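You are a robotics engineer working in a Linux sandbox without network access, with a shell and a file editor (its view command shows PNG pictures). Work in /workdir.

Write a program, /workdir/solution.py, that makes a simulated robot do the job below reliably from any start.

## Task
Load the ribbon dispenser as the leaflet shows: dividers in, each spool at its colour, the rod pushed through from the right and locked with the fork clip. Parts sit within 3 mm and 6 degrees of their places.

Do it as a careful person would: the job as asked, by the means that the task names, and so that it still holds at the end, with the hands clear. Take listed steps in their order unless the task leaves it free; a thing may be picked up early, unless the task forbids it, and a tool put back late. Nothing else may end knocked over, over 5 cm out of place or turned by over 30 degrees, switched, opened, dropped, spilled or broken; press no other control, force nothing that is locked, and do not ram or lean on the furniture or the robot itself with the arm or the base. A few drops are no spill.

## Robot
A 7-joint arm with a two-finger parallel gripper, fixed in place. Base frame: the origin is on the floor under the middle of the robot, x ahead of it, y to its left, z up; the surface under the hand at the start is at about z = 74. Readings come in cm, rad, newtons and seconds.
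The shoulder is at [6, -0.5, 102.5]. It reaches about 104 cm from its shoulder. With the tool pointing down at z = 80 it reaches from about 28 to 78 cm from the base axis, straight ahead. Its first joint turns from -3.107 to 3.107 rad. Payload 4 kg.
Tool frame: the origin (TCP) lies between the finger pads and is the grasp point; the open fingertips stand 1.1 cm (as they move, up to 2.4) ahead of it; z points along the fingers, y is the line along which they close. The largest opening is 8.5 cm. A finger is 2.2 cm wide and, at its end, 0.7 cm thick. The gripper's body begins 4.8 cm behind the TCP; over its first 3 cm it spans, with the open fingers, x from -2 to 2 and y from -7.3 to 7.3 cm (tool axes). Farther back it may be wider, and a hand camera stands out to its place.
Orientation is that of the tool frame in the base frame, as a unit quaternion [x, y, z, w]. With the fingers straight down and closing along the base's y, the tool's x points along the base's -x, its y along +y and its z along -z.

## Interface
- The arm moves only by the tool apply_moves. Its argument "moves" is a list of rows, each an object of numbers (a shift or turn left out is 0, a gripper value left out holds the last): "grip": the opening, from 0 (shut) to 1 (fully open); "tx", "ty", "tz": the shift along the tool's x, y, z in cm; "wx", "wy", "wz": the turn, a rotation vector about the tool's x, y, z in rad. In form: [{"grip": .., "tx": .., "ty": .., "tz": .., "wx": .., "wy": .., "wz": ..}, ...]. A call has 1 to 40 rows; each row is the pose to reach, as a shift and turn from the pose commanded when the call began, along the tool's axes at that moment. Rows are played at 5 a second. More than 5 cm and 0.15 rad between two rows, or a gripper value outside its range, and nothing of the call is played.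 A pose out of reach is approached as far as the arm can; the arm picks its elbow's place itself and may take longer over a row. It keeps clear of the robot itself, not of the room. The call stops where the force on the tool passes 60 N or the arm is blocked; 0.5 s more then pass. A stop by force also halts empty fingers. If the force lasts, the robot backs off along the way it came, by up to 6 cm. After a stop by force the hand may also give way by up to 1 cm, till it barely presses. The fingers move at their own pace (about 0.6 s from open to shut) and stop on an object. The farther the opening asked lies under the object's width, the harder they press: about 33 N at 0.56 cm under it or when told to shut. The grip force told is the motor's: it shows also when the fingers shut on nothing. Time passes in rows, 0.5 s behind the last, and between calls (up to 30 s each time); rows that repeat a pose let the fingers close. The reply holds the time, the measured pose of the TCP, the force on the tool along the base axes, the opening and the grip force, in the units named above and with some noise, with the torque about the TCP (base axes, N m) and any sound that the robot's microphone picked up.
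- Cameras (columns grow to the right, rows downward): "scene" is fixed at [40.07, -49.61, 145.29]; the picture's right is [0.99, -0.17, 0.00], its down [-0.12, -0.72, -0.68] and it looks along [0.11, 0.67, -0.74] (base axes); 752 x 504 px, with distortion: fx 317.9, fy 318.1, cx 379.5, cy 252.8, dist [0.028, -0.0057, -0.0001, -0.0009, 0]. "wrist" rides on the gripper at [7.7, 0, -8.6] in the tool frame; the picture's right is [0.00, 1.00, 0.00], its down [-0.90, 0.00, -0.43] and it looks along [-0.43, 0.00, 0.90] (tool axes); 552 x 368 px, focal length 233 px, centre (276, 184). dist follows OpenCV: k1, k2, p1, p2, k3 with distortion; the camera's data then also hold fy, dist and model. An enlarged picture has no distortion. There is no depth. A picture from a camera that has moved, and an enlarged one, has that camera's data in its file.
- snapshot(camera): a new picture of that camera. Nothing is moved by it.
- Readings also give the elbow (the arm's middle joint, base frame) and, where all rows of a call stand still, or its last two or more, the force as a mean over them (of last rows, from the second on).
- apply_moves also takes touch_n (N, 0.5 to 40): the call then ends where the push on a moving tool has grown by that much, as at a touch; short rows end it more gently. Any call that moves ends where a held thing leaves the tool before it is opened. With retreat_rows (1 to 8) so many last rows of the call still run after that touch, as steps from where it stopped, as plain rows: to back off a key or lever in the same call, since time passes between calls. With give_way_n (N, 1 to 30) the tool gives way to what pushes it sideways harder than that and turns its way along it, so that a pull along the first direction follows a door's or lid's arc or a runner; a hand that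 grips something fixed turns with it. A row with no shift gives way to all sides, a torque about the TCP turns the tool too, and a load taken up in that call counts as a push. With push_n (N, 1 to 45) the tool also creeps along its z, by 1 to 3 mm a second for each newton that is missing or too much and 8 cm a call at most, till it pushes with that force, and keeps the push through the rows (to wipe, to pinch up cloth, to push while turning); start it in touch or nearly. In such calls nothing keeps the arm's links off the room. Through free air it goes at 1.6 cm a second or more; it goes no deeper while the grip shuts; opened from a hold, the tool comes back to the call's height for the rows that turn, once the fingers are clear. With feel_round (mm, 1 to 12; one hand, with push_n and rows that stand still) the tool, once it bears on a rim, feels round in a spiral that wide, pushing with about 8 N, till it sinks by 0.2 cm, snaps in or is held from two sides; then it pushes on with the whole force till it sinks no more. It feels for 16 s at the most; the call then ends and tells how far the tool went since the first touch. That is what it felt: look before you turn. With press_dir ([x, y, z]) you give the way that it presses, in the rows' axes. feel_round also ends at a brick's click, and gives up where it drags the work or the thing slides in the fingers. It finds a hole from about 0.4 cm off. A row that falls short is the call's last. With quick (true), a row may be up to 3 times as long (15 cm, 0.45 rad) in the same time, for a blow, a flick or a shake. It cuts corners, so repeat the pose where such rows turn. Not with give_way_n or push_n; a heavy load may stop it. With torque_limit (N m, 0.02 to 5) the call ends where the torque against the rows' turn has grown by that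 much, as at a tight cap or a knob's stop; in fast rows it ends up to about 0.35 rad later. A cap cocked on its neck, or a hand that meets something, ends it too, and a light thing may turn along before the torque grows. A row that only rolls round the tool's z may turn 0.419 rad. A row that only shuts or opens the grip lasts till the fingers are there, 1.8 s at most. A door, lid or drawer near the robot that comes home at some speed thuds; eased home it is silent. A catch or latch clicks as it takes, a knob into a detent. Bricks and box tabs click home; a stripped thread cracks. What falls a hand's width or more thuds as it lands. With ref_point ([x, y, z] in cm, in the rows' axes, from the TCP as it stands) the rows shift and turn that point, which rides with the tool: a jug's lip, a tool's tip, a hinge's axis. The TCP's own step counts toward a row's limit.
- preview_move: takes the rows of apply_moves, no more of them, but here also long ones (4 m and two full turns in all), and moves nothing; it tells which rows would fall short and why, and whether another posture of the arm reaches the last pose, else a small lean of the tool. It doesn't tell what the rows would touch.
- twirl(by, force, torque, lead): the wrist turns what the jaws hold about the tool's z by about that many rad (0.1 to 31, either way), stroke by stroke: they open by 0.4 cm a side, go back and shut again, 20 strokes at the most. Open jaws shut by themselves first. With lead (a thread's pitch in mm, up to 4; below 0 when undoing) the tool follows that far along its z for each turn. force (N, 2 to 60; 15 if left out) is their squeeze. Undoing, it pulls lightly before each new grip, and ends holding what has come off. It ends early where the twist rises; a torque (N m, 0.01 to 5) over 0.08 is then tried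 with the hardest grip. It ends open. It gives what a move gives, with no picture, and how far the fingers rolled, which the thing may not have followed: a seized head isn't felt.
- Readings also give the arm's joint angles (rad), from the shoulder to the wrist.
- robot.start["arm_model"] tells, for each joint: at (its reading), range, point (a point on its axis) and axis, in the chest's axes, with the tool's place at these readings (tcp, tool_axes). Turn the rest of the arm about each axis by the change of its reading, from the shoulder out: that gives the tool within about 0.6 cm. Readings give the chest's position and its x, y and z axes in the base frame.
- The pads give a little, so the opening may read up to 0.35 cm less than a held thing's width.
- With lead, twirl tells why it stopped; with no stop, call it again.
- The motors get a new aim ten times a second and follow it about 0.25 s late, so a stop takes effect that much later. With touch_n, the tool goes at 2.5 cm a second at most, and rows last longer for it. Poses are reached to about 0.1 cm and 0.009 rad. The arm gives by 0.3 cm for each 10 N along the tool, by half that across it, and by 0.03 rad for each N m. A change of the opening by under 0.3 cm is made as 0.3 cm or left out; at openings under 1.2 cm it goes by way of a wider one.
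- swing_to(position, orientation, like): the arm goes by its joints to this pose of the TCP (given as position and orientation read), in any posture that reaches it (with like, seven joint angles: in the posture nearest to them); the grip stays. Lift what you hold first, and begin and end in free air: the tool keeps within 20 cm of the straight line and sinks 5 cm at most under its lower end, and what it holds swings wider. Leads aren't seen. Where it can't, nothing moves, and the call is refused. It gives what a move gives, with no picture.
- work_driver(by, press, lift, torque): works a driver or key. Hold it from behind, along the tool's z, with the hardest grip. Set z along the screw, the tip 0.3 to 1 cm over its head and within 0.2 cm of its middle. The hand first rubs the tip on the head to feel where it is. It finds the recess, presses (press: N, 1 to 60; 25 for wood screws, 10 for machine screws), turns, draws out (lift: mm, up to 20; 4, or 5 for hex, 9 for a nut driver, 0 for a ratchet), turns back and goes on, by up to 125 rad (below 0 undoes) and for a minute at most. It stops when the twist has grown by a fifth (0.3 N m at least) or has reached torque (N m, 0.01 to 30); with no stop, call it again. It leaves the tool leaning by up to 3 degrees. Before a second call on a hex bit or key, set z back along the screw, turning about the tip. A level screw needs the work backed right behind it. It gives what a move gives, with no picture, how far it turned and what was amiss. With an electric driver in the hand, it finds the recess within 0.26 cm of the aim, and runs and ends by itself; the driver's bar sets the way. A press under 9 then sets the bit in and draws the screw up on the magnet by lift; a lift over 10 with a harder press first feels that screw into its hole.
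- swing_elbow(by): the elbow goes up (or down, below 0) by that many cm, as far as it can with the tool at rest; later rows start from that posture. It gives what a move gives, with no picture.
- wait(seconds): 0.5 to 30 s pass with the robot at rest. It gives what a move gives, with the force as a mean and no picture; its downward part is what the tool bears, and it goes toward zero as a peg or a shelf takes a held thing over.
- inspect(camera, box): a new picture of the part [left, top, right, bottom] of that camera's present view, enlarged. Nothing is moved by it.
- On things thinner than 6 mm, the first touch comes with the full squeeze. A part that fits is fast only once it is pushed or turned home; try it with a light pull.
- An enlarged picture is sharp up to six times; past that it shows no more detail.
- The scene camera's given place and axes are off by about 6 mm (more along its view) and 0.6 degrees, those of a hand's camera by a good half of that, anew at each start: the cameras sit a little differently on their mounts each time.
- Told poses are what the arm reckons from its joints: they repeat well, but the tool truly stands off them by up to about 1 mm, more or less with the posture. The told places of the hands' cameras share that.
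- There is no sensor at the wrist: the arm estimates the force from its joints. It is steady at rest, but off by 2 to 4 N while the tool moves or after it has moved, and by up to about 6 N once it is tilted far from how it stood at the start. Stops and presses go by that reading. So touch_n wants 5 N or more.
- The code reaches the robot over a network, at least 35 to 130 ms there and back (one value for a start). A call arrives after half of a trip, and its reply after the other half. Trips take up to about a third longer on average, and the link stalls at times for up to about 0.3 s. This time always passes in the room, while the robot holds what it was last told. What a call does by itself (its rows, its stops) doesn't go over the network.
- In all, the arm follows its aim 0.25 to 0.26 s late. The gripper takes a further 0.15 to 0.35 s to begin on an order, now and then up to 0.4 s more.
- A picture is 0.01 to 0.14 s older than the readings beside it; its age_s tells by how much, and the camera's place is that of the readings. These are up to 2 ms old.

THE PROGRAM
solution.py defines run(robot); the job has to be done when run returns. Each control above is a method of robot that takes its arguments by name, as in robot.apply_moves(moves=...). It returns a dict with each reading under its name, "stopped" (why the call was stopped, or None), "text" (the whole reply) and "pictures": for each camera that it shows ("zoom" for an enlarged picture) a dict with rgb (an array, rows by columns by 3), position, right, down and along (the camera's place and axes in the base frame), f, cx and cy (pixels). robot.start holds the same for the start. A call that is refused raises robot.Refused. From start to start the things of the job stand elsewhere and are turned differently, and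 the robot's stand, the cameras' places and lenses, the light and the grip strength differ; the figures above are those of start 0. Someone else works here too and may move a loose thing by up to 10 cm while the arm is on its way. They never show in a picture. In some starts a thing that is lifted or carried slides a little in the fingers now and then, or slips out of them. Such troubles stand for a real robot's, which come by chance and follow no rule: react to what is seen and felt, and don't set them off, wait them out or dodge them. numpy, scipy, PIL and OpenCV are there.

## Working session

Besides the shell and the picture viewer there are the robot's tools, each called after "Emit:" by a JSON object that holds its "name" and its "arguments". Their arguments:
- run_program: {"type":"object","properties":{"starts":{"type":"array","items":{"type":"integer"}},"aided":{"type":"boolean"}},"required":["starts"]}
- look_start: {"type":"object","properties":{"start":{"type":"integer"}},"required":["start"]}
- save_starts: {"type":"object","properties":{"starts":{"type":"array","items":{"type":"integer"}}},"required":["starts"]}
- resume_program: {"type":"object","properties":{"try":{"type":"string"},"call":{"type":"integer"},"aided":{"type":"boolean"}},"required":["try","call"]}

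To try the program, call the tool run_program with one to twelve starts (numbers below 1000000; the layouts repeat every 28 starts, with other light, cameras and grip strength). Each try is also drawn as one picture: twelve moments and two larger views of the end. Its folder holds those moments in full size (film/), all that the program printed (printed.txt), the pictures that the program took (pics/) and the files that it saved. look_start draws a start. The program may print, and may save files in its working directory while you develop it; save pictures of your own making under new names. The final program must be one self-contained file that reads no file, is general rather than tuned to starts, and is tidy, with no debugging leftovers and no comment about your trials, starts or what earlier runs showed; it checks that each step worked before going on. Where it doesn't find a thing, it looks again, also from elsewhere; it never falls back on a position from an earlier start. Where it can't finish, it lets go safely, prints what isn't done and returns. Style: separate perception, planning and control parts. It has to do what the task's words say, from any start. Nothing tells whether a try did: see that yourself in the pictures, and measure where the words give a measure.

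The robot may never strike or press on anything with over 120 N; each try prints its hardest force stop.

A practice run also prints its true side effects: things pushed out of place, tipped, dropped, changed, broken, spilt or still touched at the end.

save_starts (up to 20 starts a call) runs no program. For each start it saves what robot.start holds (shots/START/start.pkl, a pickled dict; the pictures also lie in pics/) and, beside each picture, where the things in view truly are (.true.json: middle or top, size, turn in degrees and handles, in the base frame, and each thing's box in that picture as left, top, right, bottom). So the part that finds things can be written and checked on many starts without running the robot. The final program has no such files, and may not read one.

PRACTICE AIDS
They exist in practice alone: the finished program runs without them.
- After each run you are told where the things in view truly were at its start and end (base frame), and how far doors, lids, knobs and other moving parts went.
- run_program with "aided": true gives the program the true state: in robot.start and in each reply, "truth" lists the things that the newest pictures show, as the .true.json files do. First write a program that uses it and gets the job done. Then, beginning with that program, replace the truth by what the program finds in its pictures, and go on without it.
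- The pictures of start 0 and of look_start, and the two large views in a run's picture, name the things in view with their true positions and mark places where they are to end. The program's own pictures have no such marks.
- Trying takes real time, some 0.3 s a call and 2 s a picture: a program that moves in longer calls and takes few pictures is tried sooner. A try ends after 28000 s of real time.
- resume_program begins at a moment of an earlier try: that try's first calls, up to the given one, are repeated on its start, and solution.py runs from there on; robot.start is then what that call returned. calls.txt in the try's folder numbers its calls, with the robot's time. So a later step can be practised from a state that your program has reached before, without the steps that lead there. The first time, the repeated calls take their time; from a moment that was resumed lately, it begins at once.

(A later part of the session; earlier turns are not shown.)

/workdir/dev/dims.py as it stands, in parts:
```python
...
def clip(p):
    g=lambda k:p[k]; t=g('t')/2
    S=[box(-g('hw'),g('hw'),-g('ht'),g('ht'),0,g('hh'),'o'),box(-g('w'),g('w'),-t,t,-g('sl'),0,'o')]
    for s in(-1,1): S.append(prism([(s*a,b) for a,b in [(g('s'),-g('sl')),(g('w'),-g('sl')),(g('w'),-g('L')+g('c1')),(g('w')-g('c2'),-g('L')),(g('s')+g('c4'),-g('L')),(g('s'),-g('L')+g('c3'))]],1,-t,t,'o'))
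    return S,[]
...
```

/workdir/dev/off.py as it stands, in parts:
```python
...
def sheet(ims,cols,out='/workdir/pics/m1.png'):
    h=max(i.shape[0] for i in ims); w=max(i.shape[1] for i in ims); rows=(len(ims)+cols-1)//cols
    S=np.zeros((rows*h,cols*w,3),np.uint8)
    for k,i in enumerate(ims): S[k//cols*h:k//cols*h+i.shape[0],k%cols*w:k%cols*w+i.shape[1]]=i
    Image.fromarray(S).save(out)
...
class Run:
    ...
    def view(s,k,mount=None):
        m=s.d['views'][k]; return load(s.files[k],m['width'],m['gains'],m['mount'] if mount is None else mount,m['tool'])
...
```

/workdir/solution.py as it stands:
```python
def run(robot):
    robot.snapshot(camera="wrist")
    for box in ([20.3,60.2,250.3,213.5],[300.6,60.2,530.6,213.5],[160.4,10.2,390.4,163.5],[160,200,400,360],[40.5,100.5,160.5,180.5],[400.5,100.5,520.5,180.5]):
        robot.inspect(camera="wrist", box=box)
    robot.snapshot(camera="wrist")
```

```bash
cd /workdir; cat src/g_plan.py
```

```text
# --------------------------------------------------------------------------
# Planning: reach, routes, grasps and places to put things
# --------------------------------------------------------------------------

SHOULDER = np.array([6.0, -0.5, 102.5])
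UPPER_ARM, FOREARM, HAND_LENGTH = 42.1, 31.45, 30.95
HAND_DOWN = turn(EX, 180)  # fingers down, camera on the side of +x
OPEN = 8.5


def posture(T):
    """The easiest joint angles with the elbow upright for a tool pose, and their strain.

    The strain is 0 at ease, and infinite out of reach or beyond the end of a joint.
    """
    wrist = place(T, (0, 0, -HAND_LENGTH)) - SHOULDER
    span = np.linalg.norm(wrist)
    if not 28 < span < 72.3:
        return None, np.inf
    swing = np.arctan2(wrist[1], wrist[0])
    lean = np.arccos(wrist[2] / span) - np.arccos((UPPER_ARM ** 2 + span ** 2 - FOREARM ** 2) / (2 * UPPER_ARM * span))
    bend = np.arccos((span ** 2 - UPPER_ARM ** 2 - FOREARM ** 2) / (2 * UPPER_ARM * FOREARM))
    R = (Rotation.from_euler("ZY", [swing, lean + bend]).as_matrix().T @ T[:3, :3]) * (-1, -1, 1)
    options = []
    for side in (1, -1):
        roll, twist = -np.arctan2(side * R[1, 2], side * R[0, 2]), -np.arctan2(side * R[2, 1], -side * R[2, 0])
        flex = side * np.arccos(np.clip(R[2, 2], -1, 1))
        shares = [(1.0 - bend) / 0.7, (abs(roll) - 1.1) / 1.0, min(0.5 - flex, 0.4) / 0.5,
                  (abs(flex) - 1.6) / 0.35, (abs(twist) - 1.9) / 0.95]
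        options.append((np.array([swing, lean, 0, bend, roll, flex, twist]),
                        np.inf if max(shares) > 1 else float(np.sum(np.maximum(shares, 0) ** 2))))
    return min(options, key=lambda option: option[1])


def strain(T):
    return posture(T)[1]


def lean_and_twist(T):
    """A tool's lean from the vertical as a rotation vector, and its twist about the vertical."""
    axis = np.cross(-EZ, T[:3, 2])
    lean = unit(axis) * np.radians(angle_between(-EZ, T[:3, 2]))
    twist = heading(Rotation.from_rotvec(-lean).apply(T[:3, 0]))
    outward = heading(place(T, (0, 0, -HAND_LENGTH)) - SHOULDER)
    return lean, outward + (twist - outward + 180) % 360 - 180


def between(start, goal):
    """Tool poses from one to the other that never twist the wrist across the end of its range."""
    (lean_a, twist_a), (lean_b, twist_b) = lean_and_twist(start), lean_and_twist(goal)
    count = 1 + int(max(np.linalg.norm(goal[:3, 3] - start[:3, 3]) / 4.2,
                        (np.radians(abs(twist_b - twist_a)) + np.linalg.norm(lean_b - lean_a)) / 0.14))
    return [nudge(np.r_[start[:3, 3] + s * (goal - start)[:3, 3], lean_a + s * (lean_b - lean_a)])
            @ turn(EZ, twist_a + s * (twist_b - twist_a)) @ HAND_DOWN for s in np.linspace(0, 1, count + 1)]


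def lowest(T, load=None):
    """The height of the lowest point of the hand and of what it holds."""
    points = [fingers_shape(0).corners, fingers_shape(OPEN).corners, hand_body_shape().corners]
    if load is not None:
        points.append(load)
    return place(T, np.vstack(points))[:, 2].min()


def route(start, goal, floor, load=None):
    """Poses that lead up, across with everything above the floor, and down to the goal."""
    start, end = (raised(T, max(floor - lowest(T, load), 0)) for T in (start, goal))
    return [raised(T, max(floor - lowest(T, load), 0)) for T in between(start, end)] + [goal]


def overlooks():
    """Tool poses, in pairs, from which the camera sees the back and the front of the bench."""
    places = ((60, -10), (50, 14), (62, 18), (50, -18), (60, 2), (46, 28))
    tilts = cycle([turn(EY, -23) @ HAND_DOWN, turn(EY, -15) @ HAND_DOWN])
    return [moved(R, (x, y, TABLE_Z + 46) - place(R, CAMERA_MOUNT[:3, 3])) for (x, y), R in zip(places, tilts)]


def ring_of_vantages(point, floor):
    """Tool poses from which the camera sees a point from three sides."""
    outward = turn(EZ, heading(point - SHOULDER))
    return [vantage(point, 21, floor, like=outward @ turn(EY, -tilt) @ turn(EZ, twist) @ HAND_DOWN)
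            for tilt, twist in ((8, 85), (25, 0), (8, -85))]


def vantage(point, distance, floor, load=None, like=None, aside=0.0):
    """A tool pose from which the camera sees a point just above the fingertips."""
    sight = CAMERA_MOUNT @ turn(EX, 7) @ shift(aside, 0, distance)
    outward = turn(EZ, heading(point - SHOULDER))
    options = [(0.0, like)] if like is not None else []
    options += [(0.5 + abs(tilt - 18) / 40, outward @ turn(EY, -tilt) @ HAND_DOWN) for tilt in range(-12, 43, 6)]
    poses = []
    for cost, R in options:
        T = pose(R[:3, :3], point - R[:3, :3] @ sight[:3, 3])
        T = raised(T, max(floor - lowest(T, load), 0))
        poses.append((cost + 0.6 * strain(T), T))
    cost, T = min(poses, key=lambda option: option[0])
    if cost == np.inf:
        raise Setback("no place to look from")
    return T


@dataclass(eq=False)
class Grasp:
    tool: np.ndarray  # in the part's frame
    width: float
    opening: float
    cost: float
    to_seat: bool = True


def pinch(point, approach, closing, width, depth):
    """The tool pose that has a point on the pads' middle line, so far behind the fingertips."""
    R = np.c_[np.cross(closing, approach), closing, approach]
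    return pose(R, point - R[:, 2] * (finger_reach(width) - depth))


def slanted_pinch(z, far_face, slant, width):
    """Pads on the sides of a flat part, slanted out of its plane, down to its far face."""
    T = pinch(np.array([0, 0, z]), turn(EX, slant)[:3, :3] @ -EZ, EX, width, 0)
    into, tip = np.sign(slant) * EY, finger_reach(width)
    low_side = np.sign(T[:3, 0] @ into) * min((90 - abs(slant)) / 35, 1)
    T = T @ shift(-0.95 * low_side, 0, 0.15)
    corners = place(T, [(-1.09, 0, tip), (1.09, 0, tip)])
    return moved(T, into * (far_face - (corners @ into).max()))


@lru_cache(maxsize=None)
def grasps_of(kind):
    """The ways to hold a part, apart from those that its symmetries give."""
    def about(axis, degrees):
        return turn(axis, degrees)[:3, :3] @ -EZ

    def both(angles):
        return sorted({s * a for a in angles for s in (-1, 1)})

    if kind == "divider":
        return ([Grasp(pinch(np.array([0, 0, z]), about(EY, a), EY, 0.37, depth), 0.37, opening,
                       abs(a) / 40 + cost, abs(a) < 50)
                 for a in both((0, 8, 14, 20, 28, 40, 60, 85))
                 for z, depth, opening, cost in ((4.1, 1.1, 1.7, 0), (4.6, 0.7, 1.5, 0.7), (4.6, 0.2, 1.3, 1.5))]
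                + [Grasp(slanted_pinch(4.35, 0.14, a, 2.36), 2.36, 3.5, 1.5 + abs(abs(a) - 45) / 30, abs(a) < 60)
                   for a in both((35, 45, 55, 70, 90))]
                + [Grasp(slanted_pinch(0.85, 0.14, a, 5.8), 5.8, 7.0, 4, False) for a in both((70, 90))]
                + [Grasp(pinch(np.array([x, 0, z]), about(EY, a), EY, 0.37, 0.3), 0.37, 1.4, 4, False)
                   for x, z, angles in ((2.2, 1, (60, 90, 135, 180)), (-2.2, 1, (-60, -90, -135, 180)),
                                        (0, 0.7, (150, 180, -150))) for a in angles])
    if kind == "spool":
        return ([Grasp(pinch(np.zeros(3), about(EX, a), EX, 4.9, 0.5 + abs(a) / 50), 4.9, opening,
                       abs(a) / 15 + cost, a == 0)
                 for a in both((0, 15, 30)) for opening, cost in ((6.8, 0), (5.7, 0.5))]
                + [Grasp(slanted_pinch(0, 0.9, a, 4.9), 4.9, opening, 2 + abs(abs(a) - 45) / 30 + cost, False)
                   for a in both((35, 45, 55, 70, 90)) for opening, cost in ((6.8, 0), (5.7, 0.5))])
    if kind == "rod":
        return ([Grasp(pinch(np.array([0, -1.6, 0]), about(EX, 21), -EX, 2.36, 0.45), 2.36, 4.0, 0)]
                + [Grasp(pinch(np.array([0, y, 0]), about(EX, a), s * EX, width, 0.4), width, width + 1.3,
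                         2 + abs(a) / 20 + y / 10, False)
                   for y, width in ((-1.25, 2.36), (2.5, 1.0), (6, 1.0), (9, 1.0))
                   for a in both((0, 20)) for s in (-1, 1)])
    return ([Grasp(slanted_pinch(z, 0.5, a, 2.94), 2.94, opening, abs(abs(a) - 45) / 20 + cost + z - 0.8, abs(a) < 62)
             for a in both((35, 40, 45, 52, 60, 75, 90)) for z in (0.8, 1.3) for opening, cost in ((4.4, 0), (3.6, 0.6))]
            + [Grasp(slanted_pinch(z, far_face, a, 2.94), 2.94, 4.0, cost, False)
               for z in (-1, -2.5, -3.7) for a in both((70, 90)) for far_face, cost in ((0.8, 3), (0.15, 4))]
            + [Grasp(pinch(np.array([0, 0, 0.9]), about(EY, a), EY, 1.16, 0.4), 1.16, 2.4, 2.5 + abs(a) / 40, abs(a) < 50)
               for a in both((0, 20, 45, 70, 90))])


def symmetries(kind):
    """The turns that leave a part looking the same."""
    flips = [np.eye(4)] if kind == "rod" else [np.eye(4), turn(EZ, 180)]
    rolls = range(0, 360, 10) if kind in ("rod", "spool") else [0]
    return [turn(EY, roll) @ flip for roll in rolls for flip in flips]


@dataclass(eq=False)
class Target:
    """A place for a part, which it enters from so far off along a way."""
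    pose: np.ndarray
    way: np.ndarray
    standoff: float
    fixture: Thing = None
    is_final: bool = False
    cost: float = 0.0


@dataclass
class Plan:
    pick: np.ndarray
    grasp: Grasp
    target: Target


def pose_cost(T):
    lean = angle_between(T[:3, 2], -EZ)
    return np.inf if lean > 65 else strain(T) + (lean / 40) ** 2


def hand_room(T, widths, placed):
    """The least gap that the fingers, at these openings, and the hand's body keep."""
    return min([clearance(fingers_shape(width), T, placed, 0.6) for width in widths]
               + [clearance(hand_body_shape(), T, placed, 1.3) - 0.7])


def pick_cost(scene, part, T, grasp):
    """What it costs to come down on a part at this tool pose; infinite if the hand has no room."""
    others = scene.placed(part)
    lifted = [(part.shape, raised(part.pose, 0.1))]
    if strain(raised(T, 9)) == np.inf or hand_room(T, [grasp.width], others) < -0.08:
        return np.inf
    room = min(hand_room(raised(T, h), [grasp.opening], others + lifted) for h in (0.15, 1.2, 3, 6))
    return np.inf if room < 0.08 else 2 * (0.6 - room)


def place_cost(scene, part, T, grasp, target):
    """What it costs to bring the hand to this tool pose along the target's way, and off it."""
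    others = scene.placed(part)
    far = moved(T, target.way * target.standoff)
    if max(strain(raised(far, 6)), strain(raised(T, 6))) == np.inf:
        return np.inf
    room = hand_room(T, [grasp.width, release_opening(grasp)], others)
    for U in (moved(T, target.way * 1.5), (T + far) / 2, far, raised(far, 4), raised(T, 2), raised(T, 5)):
        if room > -0.08:
            room = min(room, hand_room(U, [release_opening(grasp)], others))
    return np.inf if room <= -0.08 else strain(far) + 2 * (0.6 - room)


def release_opening(grasp):
    return min(grasp.opening, grasp.width + 1.1)


def cheapest(options, true_cost, patience=60):
    """Of (rough cost, option) pairs, the option that costs least once the rest of its cost is added."""
    best, choice = np.inf, None
    for k, (cost, option) in enumerate(sorted((o for o in options if o[0] < np.inf), key=lambda o: o[0])):
        if cost >= best or (choice is not None and k > patience):
            break
        cost += true_cost(option)
        if cost < best:
            best, choice = cost, option
    return best, choice


def plan_place(scene, part, grasp, targets):
    """The best target for a part in this grasp: (cost, (target, turn of the part in it))."""
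    options = [(target.cost + pose_cost(target.pose @ turned @ grasp.tool), (target, turned))
               for target in targets if grasp.to_seat or not target.is_final
               for turned in symmetries(part.kind)
               if (target.pose @ turned @ grasp.tool)[2, 2] < -0.4]
    return cheapest(options, lambda o: place_cost(scene, part, o[0].pose @ o[1] @ grasp.tool, grasp, o[0]), 6)


def levelled(part):
    """The pose of a flat part that leans sideways, as if its raised side lay as low as the other."""
    x, _, z = part.pose[:3, :3].T
    level = unit(np.cross(EZ, z))
    level *= np.sign(level @ x)
    return raised(pose(np.c_[level, np.cross(z, level), z], part.pose[:3, 3]), -abs(x[2]) * part.shape.high[0])


def pick_frames(part):
    """The frames in which to lay out a part's grasps, with their costs; level pads miss no thin edge."""
    if part.kind in ("rod", "spool"):
        return [(pose(facing(part.pose[:3, 1], 0)[:3, :3], part.pose[:3, 3]), 0)]
    if abs(part.pose[2, 1]) > 0.9 and abs(part.pose[2, 0]) > 0.06:
        return [(levelled(part), 0), (part.pose, 1.5)]
    return [(part.pose, 0)]


def plan_pick(scene, part, onward_cost):
    """The best way to take a part, given what each grasp costs afterwards: (tool pose, grasp)."""
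    tools = [(P @ turned @ grasp.tool, grasp, cost) for P, cost in pick_frames(part)
             for grasp in grasps_of(part.kind) for turned in symmetries(part.kind)]
    options = [(cost + grasp.cost + pose_cost(T), (T, grasp)) for T, grasp, cost in tools if T[2, 2] < -0.4]
    onward_cost = lru_cache(maxsize=None)(onward_cost)

    def rest_of_cost(option):
        onward = onward_cost(option[1])
        return onward + pick_cost(scene, part, *option) if onward < np.inf else np.inf

    return cheapest(options, rest_of_cost, 25)[1]


def plan_transfer(scene, part, targets):
    places = {}

    def onward_cost(grasp):
        cost, places[grasp] = plan_place(scene, part, grasp, targets)
        return cost

    pick = plan_pick(scene, part, onward_cost)
    return pick and Plan(*pick, places[pick[1]][0])


def free_spot(scene, part, offsets):
    """A point of the table, near the middle of the bench, with room at these offsets from it."""
    spots = scene.bare_spots
    for shape, T in scene.placed(part):
        spots = spots[shape.depth(place(inv(T), spots + EZ * 0.5)) > 1]
    if not len(spots):
        return None
    grid = np.round(spots[:, :2] - spots[:, :2].min(0)).astype(int) + 1
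    bare = np.zeros(grid.max(0) + 2, bool)
    bare[tuple(grid.T)] = True
    room = ndimage.distance_transform_edt(bare)
    least = np.min([ndimage.map_coordinates(room, (grid + offset[:2]).T, order=0) for offset in offsets], axis=0)
    score = np.minimum(least, 8) - 0.12 * np.abs(np.hypot(*spots[:, :2].T) - 57)
    score -= 0.04 * np.linalg.norm(spots - scene.dispenser.pose[:3, 3], axis=1)
    return spots[score.argmax()] if least[score.argmax()] > 3 else None


def table_targets(scene, part, upright=False):
    """Places on the bare table from which a part is easy to take in the grasp that seats it."""
    lying = {"rod": shift(0, -7, KNOB_RADIUS - 0.03) @ turn(EX, -2.4),
             "clip": shift(0, 0, 0.58) @ turn(EX, 85.5),
             "divider": shift(0, 2.6, 0.185) @ turn(EX, 90),
             "spool": shift(z=SPOOL_RADIUS) if upright else shift(z=SPOOL_HALF) @ turn(EX, 90)}[part.kind]
    targets = []
    for degrees in (0, 25, -25, 50, -50, 90, -90):
        if part is scene.rod:
            R = turn(EZ, heading(scene.dispenser.pose[:3, 0]) + degrees)
            spot = free_spot(scene, part, [R[:3, 1] * y for y in (-9, -4, 0, 5, 10)])
        else:
            spot = free_spot(scene, part, [np.zeros(3)])
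            R = None if spot is None else turn(EZ, heading(spot - SHOULDER) + degrees - 90)
        if spot is not None:
            targets.append(Target(shift(*spot) @ R @ lying, EZ, 2.0, cost=abs(degrees) / 50))
    return targets


def rest_targets(scene, part):
    """The free places for a part in the rest that it came from."""
    rest = {"divider": scene.rack, "spool": scene.spool_rest}.get(part.kind)
    if rest is None or rest.pose is None:
        return []
    others = scene.placed(part, rest)
    return [Target(T, EZ, 2.5, rest) for T in scene.seats(rest, part)[::3]
            if clearance(part.shape, raised(T, 1.5), others, 1.8) > 1.5]


def leads_on(scene, part, target):
    """Could a part that is set down there be taken on to its seat?"""
    before, part.pose = part.pose, target.pose
    plan = plan_transfer(scene, part, final_targets(scene, part))
    part.pose = before
    return plan is not None


def stopovers(scene, part, use_rest=True):
    """Lists of places, best first, where a part can be set down to be taken in a better grasp."""
    if use_rest:
        yield [target for target in rest_targets(scene, part) if leads_on(scene, part, target)]
    for upright in (True, False) if part.kind == "spool" else (False,):
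        yield [target for target in table_targets(scene, part, upright) if leads_on(scene, part, target)]


def final_targets(scene, part):
    """The seat in the dispenser that a part goes to next."""
    seat = scene.vacant(scene.homes(part), part)[:1]
    if part is scene.rod:
        return [Target(T, -T[:3, 1], ROD_LENGTH + 1.5, scene.dispenser, True) for T in seat]
    standoff = {"divider": 3.5, "spool": 6.5, "clip": 5.3}[part.kind]
    return [Target(T, EZ, standoff, scene.dispenser, True) for T in seat]


def due_parts(scene):
    """The parts that may go in next, in the leaflet's order; one that lies in the way comes first."""
    waiting = [part for part in scene.parts if not scene.is_home(part)]
    return sorted((part for part in waiting if part.kind == waiting[0].kind),
                  key=lambda part: part.pose is None or not scene.in_dispenser(part))


def plan_part(scene, part):
    """How to take a part to its seat, or else to a stopover."""
    for targets in chain([final_targets(scene, part)], stopovers(scene, part)):
        plan = plan_transfer(scene, part, targets)
        if plan:
            return plan
    return None


def next_part(scene):
    """The part to take next: one that can be reached, if there is such."""
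    due = due_parts(scene)
    found = [part for part in due if part.pose is not None]
    if not found:
        raise Setback(f"the {due[0].name} was not found")
    return next((part for part in found[:-1] if plan_part(scene, part)), found[-1])


def plan_put(scene, part, grasp, misses):
    """Where the held part goes: its seat, after some misses a stopover, at last any bare spot."""
    first = [final_targets(scene, part)] if misses < 3 and part in due_parts(scene) else []
    for targets in chain(first, stopovers(scene, part, misses < 5), [table_targets(scene, part)]):
        _, choice = plan_place(scene, part, grasp, targets)
        if choice:
            target, turned = choice
            return replace(target, pose=target.pose @ turned)
    raise Setback(f"there is no room for the {part.name}")


def plan_press(scene):
    """The tool pose that has the shut fingertips on the clip's head."""
    head = place(scene.clip.pose, (0, 0, CLIP_HEAD))
    tools = [pinch(head, -EZ, side * scene.dispenser.pose[:3, k], 0, 0) for k in (0, 1) for side in (-1, 1)]
    return min(tools, key=lambda T: strain(T) + strain(raised(T, 6)))
```

```bash
cd /workdir; cat dev/off.py; cat mk.py; ls dev; cat dev/shim.py 2>/dev/null | head -150; tail -40 runs/018_start18/log.txt
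```

```text
"""offline helpers"""
import glob,json,sys,time,pickle,os
sys.path.insert(0,'/workdir')
exec(''.join(open(f).read() for f in sorted(glob.glob('/workdir/src/*.py'))))
from PIL import Image
np.set_printoptions(precision=2,suppress=True,linewidth=160)
def load(png,width=8.5,gains=None,mount=CAMERA_MOUNT,tool=None):
    j=json.load(open(png[:-4]+'.json')); rgb=np.array(Image.open(png).convert('RGB'))
    cam=pose(Rotation.from_matrix(np.c_[j['right'],j['down'],j['along']]).as_matrix(),j['position'])
    if gains is None: gains=wood_gains(rgb)
    v=View((rgb*gains/255).astype(np.float32),j['f'],(j['cx']-.5,j['cy']-.5),cam@inv(CAMERA_MOUNT) if tool is None else tool,width,mount); v.gains=gains
    return v
def overlay(view,items,scale=1,hiders=()):
    im=cv2.resize(np.clip(view.image*255,0,255).astype(np.uint8),None,fx=scale,fy=scale,interpolation=cv2.INTER_CUBIC)
    cols=[(0,255,0),(255,0,255),(0,255,255),(255,255,0),(255,0,0)]
    for k,(s,T) in enumerate(items):
        t=Trace(view,s,T,[h for h in list(hiders)+list(items) if h[1] is not T],2000)
        for p in (t.pixels+.5)*scale-.5: cv2.circle(im,(int(p[0]*8),int(p[1]*8)),7,cols[k%5],-1,cv2.LINE_AA,3)
    return im
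def sheet(ims,cols,out='/workdir/pics/m1.png'):
    h=max(i.shape[0] for i in ims); w=max(i.shape[1] for i in ims); rows=(len(ims)+cols-1)//cols
    S=np.zeros((rows*h,cols*w,3),np.uint8)
    for k,i in enumerate(ims): S[k//cols*h:k//cols*h+i.shape[0],k%cols*w:k%cols*w+i.shape[1]]=i
    Image.fromarray(S).save(out)
def show6(T): d=difference(T); return np.r_[d[:3],np.degrees(d[3:])]
def tone_picture(v):
    pal=dict(wood=(120,90,40),white=(255,255,255),grey=(110,130,150),black=(0,0,0),red=(255,0,0),orange=(255,140,0),yellow=(255,255,0),green=(0,200,0),blue=(0,0,255),pink=(255,130,220))
    L=np.stack([v.tone(t)*(1.05 if t=='black' else 1) for t in pal]+[np.full(v.image.shape[:2],0.4)]); return np.array(list(pal.values())+[(0,255,255)],np.uint8)[L.argmax(0)]
SH=dict(dispenser=DISPENSER,divider=DIVIDER,rod=ROD,clip=CLIP,rack=RACK,spool_rest=SPOOL_REST,rod_rest=ROD_REST,**SPOOLS)
class Run:
    def __init__(s,name):
        s.dir=glob.glob(f'/workdir/runs/{name}*')[0]; s.d=pickle.load(open(s.dir+'/dev.pkl','rb'))
        s.files=[f for f in sorted(glob.glob(s.dir+'/pics/*.png'),key=lambda f:int(os.path.basename(f).split('_')[0])) if not os.path.basename(f).startswith('000_')]
        s.files=s.files[-len(s.d['views']):] if len(s.files)>len(s.d['views']) else s.files
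    def view(s,k,mount=None):
        m=s.d['views'][k]; return load(s.files[k],m['width'],m['gains'],m['mount'] if mount is None else mount,m['tool'])
    def fit(s,n):
        f=dict(s.d['fits'][n]); f['shape']=SH[f['shape']]; f['hiders']=[(SH[a],T) for a,T in f['hiders'] if a in SH]; f['vs']=[s.view(k) for k in f['views']]; return f
    def show(s,n,scale=1,both=False):
        f=s.fit(n); return [overlay(v,[(f['shape'],f['pose'])]+([(f['shape'],f['T'])] if both else []),scale,f['hiders']) for v in f['vs']]
    def refit(s,n,slack=None):
        f=s.fit(n); return fit_shape(f['shape'],f['T'],f['vs'],f['slack'] if slack is None else slack,f['hiders'],f['frame'])
def scene_of(S):
    sc=Scene()
    for t,p in zip(sc.fixtures+[sc.leaflet]+sc.parts,S['poses']): t.pose=p
    if S['leaf'] is not None: sc.leaflet.shape=Shape([Solid(S['leaf'][:4],S['leaf'][4:],'print')],step=2.0)
    sc.bay_colours=S['colours']; sc.bare_spots=S['bare'].astype(float)
    if S['in_hand'] is not None: sc.in_hand=sc.parts[S['in_hand']]
    return sc
def state(R,call): return [s for s in R.d['states'] if s['call']==call][-1]
"""mk.py [final] | [extra files...] [resume=try:stateindex]"""
import sys,glob,pickle,numpy as np
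s=''.join(open(f).read() for f in sorted(glob.glob('/workdir/src/*.py')))
a=sys.argv[1:]
if a!=['final']:
    s+=open('/workdir/dev/shim.py').read()
    for x in a:
        if x.startswith('resume='):
            t,c=x[7:].split(':'); S=[k for k in pickle.load(open(f'/workdir/runs/{t}/dev.pkl','rb'))['states'] if k['call']==int(c)][-1]
            def plain(v): return v.tolist() if isinstance(v,(np.ndarray,np.generic)) else [plain(u) for u in v] if isinstance(v,list) else {k:plain(u) for k,u in v.items()} if isinstance(v,dict) else v
            S['bare']=S['bare'].tobytes(); s+='\n_RESUME=%r\n'%pickle.dumps(plain(S),3).hex()
        else: s+='\n'+open(x).read()
open('/workdir/solution.py','w').write(s)
compile(s,'solution.py','exec')
P1.npy
an5.py
ba.py
ba2.py
bundle.py
bundle2.py
bundle3.py
dims.py
dims2.py
dims3.py
dims4.py
dims5.py
dims6.py
e2.py
e3.py
e4.py
explib.py
hand.py
kin.py
lay.py
meas.py
mounts.pkl
off.py
p1.py
p2.py
p3.py
p4.py
p5.py
p6.py
q.py
shim.py
sub.py
t1.py
t2.py
t3.py
t4.py
t5.py
x1.py
x2.py
x3.py
x4.py
x5.py
x6.py
xlib.py


# ---------------- dev shim (not part of the solution) ----------------
import pickle as _pk, time as _tm, traceback as _tb
_LOG=open('log.txt','w'); _VIEWS=[]; _STATE=[]; _L=[None]; _N=[0]
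def _log(*a): print(*a,file=_LOG,flush=True)
def _s6(T):
    if T is None: return 'None'
    d=difference(T); return '[%.2f %.2f %.2f | %.1f %.1f %.1f]'%(*d[:3],*np.degrees(d[3:]))
def _name(shape):
    for k,v in list(globals().items())+list(SPOOLS.items()):
        if v is shape and k[0]!='_': return k.lower()
    return '?'
_ov=Camera._view
def _view(self,p):
    v=_ov(self,p); v.k=len(_VIEWS); _VIEWS.append(dict(tool=v.tool,width=v.width,mount=self.mount,gains=self.gains,call=_N[0])); return v
Camera._view=_view
_of=fit_shape; _FITS=[]
def fit_shape(shape,T,views,slack,hiders=(),frame=None):
    f=_of(shape,T,views,slack,hiders,frame); import sys; who=sys._getframe(1).f_code.co_name
    if who=='<listcomp>': who=sys._getframe(2).f_code.co_name
    ks=[getattr(v,'k',-1) for v in views]
    _FITS.append(dict(who=who,shape=_name(shape),T=T,views=ks,slack=slack,hiders=[(_name(s),U) for s,U in hiders],frame=frame,pose=f.pose,q=(f.edges,f.tones,f.seen)))
    if who not in('find_fixture','find_loose','find_seated','grounded'):
        F=T@shift(*shape.middle) if frame is None else frame
        _log('   fit#%d'%(len(_FITS)-1),who,_name(shape),ks,'d',_s6(inv(F)@f.pose@inv(T)@F),'e%.2f t%.2f s%.2f'%(f.edges,f.tones,f.seen))
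    return f
def _wrapfit(n):
    o=globals()[n]
    def w(*a,**k):
        f=o(*a,**k)
        if f.pose is not None: _log('  ',n,getattr(a[0],'name',None) or _name(a[0]),'#%d'%(len(_FITS)-1),_s6(f.pose),'e%.2f t%.2f s%.2f'%(f.edges,f.tones,f.seen))
        return f
    globals()[n]=w
for _n in('find_fixture','find_loose','find_seated'): _wrapfit(_n)
def _snap(tag):
    L=_L[0]; sc=L.scene
    _STATE.append(dict(tag=tag,call=_N[0],poses=[t.pose for t in sc.fixtures+[sc.leaflet]+sc.parts],leaf=None if sc.leaflet.shape is None else sc.leaflet.shape.corners,
        colours=sc.bay_colours,in_hand=None if sc.in_hand is None else sc.parts.index(sc.in_hand),bare=sc.bare_spots.astype(np.int8),mount=L.camera.mount,gains=L.camera.gains,aim=L.arm.aim,
        grasp=None if L.grasp is None else dict(L.grasp.__dict__)))
def _wrap(cls,n,show=lambda *a:'',snap=False):
    o=getattr(cls,n)
    def w(self,*a,**k):
        if snap: _snap(n)
        _log('%s @%d t%.0f'%(n,_N[0],_L[0].arm.reading['time']),show(*a))
        try: return o(self,*a,**k)
        except Setback as e:
            if not hasattr(e,'told'): e.told=1; _log('SETBACK @%d'%_N[0],e)
            raise
    setattr(cls,n,w)
_wrap(Lookout,'take_stock'); _wrap(Loader,'finish',snap=True); _wrap(Loader,'press_clip',snap=True)
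_wrap(Loader,'pick',lambda p:p.name,True)
_opp=plan_part
def plan_part(sc,p):
    import sys; t=_tm.process_time(); pl=_opp(sc,p)
    if sys._getframe(1).f_code.co_name=='pick':
        _snap('plan')
        if pl: _log('   plan w%.1f o%.1f c%.1f tool %s lean %.0f final %s cpu %.1f'%(pl.grasp.width,pl.grasp.opening,pl.grasp.cost,_s6(pl.pick@inv(HAND_DOWN))[:18],angle_between(pl.pick[:3,2],-EZ),pl.target.is_final,_tm.process_time()-t))
    return pl
_onp=next_part
def next_part(sc):
    try: return _onp(sc)
    except Setback as e: _snap('next'); _log('SETBACK @%d'%_N[0],e); raise
_wrap(Loader,'put',lambda p:p.name,True); _wrap(Loader,'let_go',lambda p,t,seat:'lean %.0f left %s'%(angle_between(_L[0].arm.pose[:3,2],-EZ),_s6(inv(seat)@_L[0].arm.pose@inv(_L[0].grasp.tool))))
_og=Arm.glide
def _glide(self,*p,**k):
    r=_og(self,*p,**k)
    if r!='done': _log('   glide @%d'%_N[0],r,'off',np.round((self.pose-p[-1])[:3,3],2),'F',self.reading['force'],'' if r=='touch' else self.reading['text'][-260:].replace('\n',' '))
    return r
Arm.glide=_glide
class _R:
    def __init__(s,r): s._r=r; s.start=r.start; s.Refused=r.Refused
    def __getattr__(s,n):
        f=getattr(s._r,n)
        def w(**k):
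            _N[0]+=1; o=f(**k)
            for l in o['text'].split('\n'):
                if any(x in l for x in('sound','heard','click','thud')): _log('   SOUND @%d'%_N[0],l[:100])
            if n=='swing_to': _log('   swing @%d'%_N[0])
            return o
        return w
_oi=Loader.__init__
def _init(self,robot):
    _oi(self,robot); _L[0]=self
    if globals().get('_RESUME'): _restore(self,_pk.loads(bytes.fromhex(_RESUME)),robot)
Loader.__init__=_init
def _restore(L,S,robot):
    sc=L.scene; A=lambda v:None if v is None else np.array(v)
    for t,p in zip(sc.fixtures+[sc.leaflet]+sc.parts,S['poses']): t.pose=A(p)
    if S['leaf'] is not None: sc.leaflet.shape=Shape([Solid(S['leaf'][:4],S['leaf'][4:],'print')],step=2.0)
    sc.bay_colours=S['colours']; sc.bare_spots=np.frombuffer(S['bare'],np.int8).reshape(-1,3).astype(float); L.camera.mount=A(S['mount']); L.camera.gains=A(S['gains']); L.arm.aim=A(S['aim'])
    _N[0]=S['call']; L.camera.snapshot()
    if S['in_hand'] is not None:
        sc.in_hand=sc.parts[S['in_hand']]; g=dict(S['grasp']); g['tool']=A(g['tool']); L.hold(inv(g['tool']),Grasp(**g))
    L.in_doubt=False
_orun=run
def run(robot):
    import builtins,collections
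    said=collections.Counter(); globals()['print']=lambda *a,**k: builtins.print(*a,**k) if k else said.update([' '.join(map(str,a)).replace('Looking again: the ','')])
    try: _orun(_R(robot))
    except Exception: builtins.print(_tb.format_exc()[-700:]); _log(_tb.format_exc())
    finally:
        builtins.print(' | '.join(k+('x%d'%n if n>1 else '') for k,n in said.items()))
        _log('cpu %.0f calls %d pics %d'%(_tm.process_time(),_N[0],len(_VIEWS)))
        _pk.dump(dict(views=_VIEWS,fits=_FITS,states=_STATE),open('dev.pkl','wb'))

MOST_STEPS=50
   fit#1142 look_over rack [307, 308] d [-0.02 -0.01 -0.12 | 0.0 0.0 -0.0] e0.63 t0.98 s1.00
   fit#1143 look_over rack [307, 308] d [0.00 0.00 -0.02 | 0.0 0.0 0.0] e0.63 t0.98 s1.00
   fit#1144 look_over spool_rest [309, 310] d [-0.11 0.02 -0.14 | 0.0 0.0 -0.3] e0.60 t0.98 s1.00
   fit#1145 look_over spool_rest [309, 310] d [0.01 0.02 -0.08 | 0.0 0.0 -0.0] e0.62 t0.99 s1.00
   fit#1146 look_over rod_rest [311, 312] d [-0.11 -0.01 -0.00 | 0.0 0.0 -0.0] e0.48 t0.97 s1.00
   fit#1147 look_over rod_rest [311, 312] d [0.00 0.00 -0.00 | 0.0 0.0 -0.0] e0.48 t0.97 s1.00
   find_loose rod #1154 [63.91 -47.73 80.43 | -1.7 -2.3 122.4] e0.10 t0.70 s1.00
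   find_loose rod #1161 [64.16 -49.62 80.60 | -12.4 -20.8 107.4] e0.18 t0.77 s1.00
   find_loose rod #1168 [73.28 17.84 77.68 | -4.5 1.2 -20.9] e0.15 t0.22 s1.00
   find_loose rod #1175 [69.39 17.03 74.94 | -1.4 1.1 -0.1] e0.43 t0.21 s0.94
   find_loose rod #1182 [63.29 -38.09 74.46 | -1.1 -1.7 103.2] e0.28 t0.63 s1.00
   find_loose rod #1189 [63.42 -37.98 74.03 | -15.4 -18.0 94.7] e0.34 t0.63 s1.00
   find_loose clip #1196 [74.48 -16.88 74.97 | 18.0 114.0 120.4] e0.08 t0.07 s1.00
   find_loose clip #1203 [73.37 -16.55 76.09 | -127.2 -126.7 4.6] e0.14 t0.20 s1.00
   find_loose clip #1210 [56.31 43.21 74.21 | 30.8 104.9 112.8] e0.50 t0.61 s0.98
SETBACK @747 the rod was not found
take_stock @748 t1208 
   find_fixture dispenser #1215 [59.42 25.27 73.99 | 0.0 0.0 1.2] e0.69 t0.50 s1.00
   find_fixture rack #1219 [72.43 21.18 74.00 | 0.0 0.0 0.2] e0.65 t0.94 s0.58
   find_fixture spool_rest #1223 [42.27 29.08 73.98 | 0.0 0.0 1.7] e0.52 t0.95 s0.70
   find_fixture rod_rest #1227 [52.31 1.25 73.99 | 0.0 0.0 35.9] e0.56 t0.95 s1.00
   fit#1228 look_over dispenser [325, 326] d [-0.11 0.08 -0.10 | 0.0 0.0 0.0] e0.69 t0.80 s0.50
   find_seated rod #1232 [59.77 11.08 77.66 | 0.8 0.0 2.8] e0.48 t0.49 s1.00
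   fit#1233 look_over dispenser [325, 326] d [0.00 0.02 -0.03 | 0.0 0.0 0.0] e0.70 t0.81 s0.51
   find_seated rod #1237 [59.77 11.09 77.67 | 0.7 0.0 2.8] e0.48 t0.48 s1.00
   fit#1238 look_over rack [327, 328] d [0.01 0.08 -0.17 | 0.0 0.0 -0.1] e0.64 t0.97 s1.00
   fit#1239 look_over rack [327, 328] d [0.00 0.00 -0.03 | 0.0 0.0 -0.0] e0.65 t0.97 s1.00
   fit#1240 look_over spool_rest [329, 330] d [-0.12 0.05 -0.20 | 0.0 0.0 0.1] e0.56 t0.98 s1.00
   fit#1241 look_over spool_rest [329, 330] d [-0.02 0.02 -0.10 | 0.0 0.0 0.0] e0.61 t0.99 s1.00
   fit#1242 look_over rod_rest [331, 332] d [-0.11 0.00 -0.01 | 0.0 0.0 0.5] e0.49 t0.97 s1.00
   fit#1243 look_over rod_rest [331, 332] d [-0.00 -0.00 -0.01 | 0.0 0.0 -0.0] e0.49 t0.97 s1.00
   find_loose rod #1250 [58.94 -47.76 75.09 | -1.0 2.4 -131.2] e0.08 t0.82 s1.00
   find_loose rod #1257 [57.77 -47.11 74.82 | 2.7 6.9 143.5] e0.13 t0.72 s1.00
   find_loose rod #1264 [58.32 -38.63 76.88 | -5.9 7.4 -92.6] e0.40 t0.53 s1.00
   find_loose clip #1272 [56.32 43.20 74.27 | 30.4 104.1 113.3] e0.53 t0.77 s1.00
pick @780 t1258 rod
   fit#1274 measure rod [339, 340] d [0.00 0.05 -0.12 | 0.9 0.0 0.6] e0.42 t0.65 s0.68
SETBACK @784 the rod is not where it should be
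finish @784 t1266 
cpu 318 calls 787 pics 341
```

```bash
cd /workdir; cat src/c_views.py
```

```text
# --------------------------------------------------------------------------
# Perception, part 1: pictures of the hand's camera and the tones in them
# --------------------------------------------------------------------------

CAMERA_MOUNT = pose(np.array([[0, 1, 0], [-0.9023, 0, -0.4311], [-0.4311, 0, 0.9023]]).T,
                    (7.7, 0, -8.6))
WOOD_RGB = np.array([190, 150, 95]) / 255
# tone: (hue from, hue to, saturation from, saturation to), under a light that shows WOOD_RGB
CHROMA = {"red": (-9, 10, 0.5, 2), "orange": (11, 38, 0.48, 2), "yellow": (41, 66, 0.54, 2),
          "green": (85, 165, 0.3, 2), "blue": (195, 250, 0.4, 2), "pink": (-50, -3, 0.2, 0.6),
          "wood": (22, 52, 0.31, 0.68)}
VAGUE_TONES = ("mixed", "metal")


def ramp(x, zero, one):
    return np.clip((x - zero) / (one - zero), 0, 1)


def wood_gains(rgb):
    """Channel gains that give the table, which fills most of the picture, its usual colour."""
    pixels = cv2.blur(rgb[:220], (5, 5)).reshape(-1, 3) / 255
    red, green, blue = pixels.T
    woody = (red > 0.25) & (blue < 0.85 * red) & (blue > 0.2 * red) & (green > 1.08 * blue)
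    if woody.mean() < 0.1:
        return np.ones(3)
    unclipped = woody & (red <= max(0.93, np.percentile(red[woody], 10)))
    gains = np.median(WOOD_RGB / WOOD_RGB[1] * green[unclipped, None] / pixels[unclipped], axis=0)
    return gains * WOOD_RGB[1] / np.median(green[woody])


def edge_directions(image, faint):
    """Two layers that tell the direction of the edge at each pixel, whichever side is brighter."""
    gx, gy = (np.atleast_3d(cv2.Sobel(image, cv2.CV_32F, k, 1 - k, scale=1 / 8)) for k in (1, 0))
    xx, yy, xy = (gx * gx).sum(2), (gy * gy).sum(2), (gx * gy).sum(2)
    return np.dstack([xx - yy, 2 * xy]) / (xx + yy + faint ** 2)[..., None]


class View:
    """One picture, with the places of the camera and of the hand when it was taken."""

    def __init__(self, image, focal, centre, tool, width, mount):
        self.image, self.focal, self.centre = image, focal, np.asarray(centre, float)
        self.tool, self.width, self.camera = tool, width, tool @ mount
        self.size = np.array(image.shape[1::-1])
        self._tones = {}

    @property
    def eye(self):
        return self.camera[:3, 3]

    @property
    def hand(self):
        return fingers_shape(self.width), self.tool

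    def project(self, points):
        p = place(inv(self.camera), points)
        return self.centre + self.focal * p[..., :2] / np.maximum(p[..., 2:], 0.1)

    def shows(self, pixels, border=3):
        return np.all((pixels > border) & (pixels < self.size - 1 - border), axis=-1)

    def at_height(self, pixel, z):
        """The point at height z that is seen in this pixel."""
        ray = self.camera[:3, :3] @ np.r_[(pixel - self.centre) / self.focal, 1]
        return self.eye + ray * (z - self.eye[2]) / min(ray[2], -0.05)

    def pixels_per_cm(self, point):
        return self.focal / max(place(inv(self.camera), point)[2], 1.0)

    def reduced(self, factor):
        if factor > 0.9:
            return self
        image = cv2.resize(self.image, None, fx=factor, fy=factor, interpolation=cv2.INTER_AREA)
        return View(image, self.focal * factor, (self.centre + 0.5) * factor - 0.5,
                    self.tool, self.width, inv(self.tool) @ self.camera)

    @cached_property
    def shades(self):
        """The picture on a scale on which edges count alike in light and in shade."""
        return np.sqrt(cv2.GaussianBlur(self.image, (0, 0), 0.7) + 0.02)

    @cached_property
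    def hsv(self):
        return cv2.split(cv2.cvtColor(cv2.GaussianBlur(self.image, (0, 0), 0.7), cv2.COLOR_RGB2HSV))

    @cached_property
    def grain(self):
        return edge_directions(self.shades, 0.025)

    def tone(self, name):
        """How much each pixel looks like this tone, from 0 to 1."""
        if name not in self._tones:
            self._tones[name] = self._likeness(name).astype(np.float32)
        return self._tones[name]

    def _likeness(self, name):
        hue, saturation, value = self.hsv
        if name in CHROMA:
            first, last, least, most = CHROMA[name]
            off = np.abs((hue - (first + last) / 2 + 180) % 360 - 180) - (last - first) / 2
            like = (ramp(off, 2.5, -2.5) * ramp(saturation, least - 0.05, least + 0.05)
                    * ramp(saturation, most + 0.05, most - 0.05) * ramp(value, 0.1, 0.2))
            if name == "orange":  # redder and richer than wood, which itself grows so in the shade
                warmth = (saturation - 0.5) / 0.1 + (35 - hue) / 4
                return like * ramp(warmth - 3 * ramp(value, 0.72, 0.5), 0.9, 1.7)
            return like * (1 - self.tone("orange")) if name == "wood" else like
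        plain = ramp(saturation * ramp(value, 0.05, 0.3), 0.42, 0.3)
        if name == "black":
            return plain * ramp(value, 0.52, 0.34)
        if name in ("grey", "dark"):
            return ramp(saturation, 0.32, 0.22) * ramp(value, 0.1, 0.2) * ramp(value, 0.95, 0.8)
        if name == "white":
            return ramp(saturation, 0.38, 0.28) * ramp(value, 0.45, 0.65)
        return 1 - self.tone("wood")

    def paint(self, shape, T, canvas=None, origin=(0, 0), value=lambda solid: 1):
        """Draw a placed shape's solids, the far ones first."""
        canvas = np.zeros(self.image.shape[:2], np.uint8) if canvas is None else canvas
        eye = place(inv(T), self.eye)
        for solid in sorted(shape.solids, key=lambda s: -abs(s.middle[2] - eye[2])):
            pixels = np.clip(self.project(place(T, solid.corners)) - origin, -2000, 2000)
            hull = cv2.convexHull(np.round(pixels * 8).astype(np.int32))
            cv2.fillConvexPoly(canvas, hull, value(solid), shift=3)
        return canvas

    def sample(self, layer, pixels):
        pixels = pixels.astype(np.float32)
        return cv2.remap(layer, pixels[..., 0], pixels[..., 1], cv2.INTER_LINEAR,
                         borderMode=cv2.BORDER_REPLICATE)

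    def unhidden(self, points, hiders):
        """Which of the points lie in the picture, clear of the hand and the placed shapes?"""
        seen = self.shows(self.project(points))
        for shape, T in [self.hand, *hiders]:
            if seen.any():
                back = inv(T)
                seen[seen] = ~shape.blocks(place(back, points[seen]), place(back, self.eye))
        return seen
```

```bash
cd /workdir; cat > /tmp/a.py <<'E'
exec(open('/workdir/dev/off.py').read())
R=Run('018_start18')
print([(s['tag'],s['call']) for s in R.d['states']][-14:])
f=[(n,f['views']) for n,f in enumerate(R.d['fits']) if f['who']=='find_fixture'][-20:]
print(f[-1],f[0])
vs=[R.view(k) for k in f[0][1]]+[R.view(k) for k in (325,326)]
sheet([np.clip(v.image*255,0,255).astype(np.uint8) for v in vs],2)
E
python3 /tmp/a.py
```

```text
[('next', 336), ('next', 373), ('next', 410), ('next', 447), ('next', 484), ('next', 521), ('next', 558), ('next', 595), ('next', 632), ('next', 669), ('next', 706), ('next', 747), ('pick', 780), ('finish', 784)]
(1227, [323, 324]) (1128, [303, 304])
```

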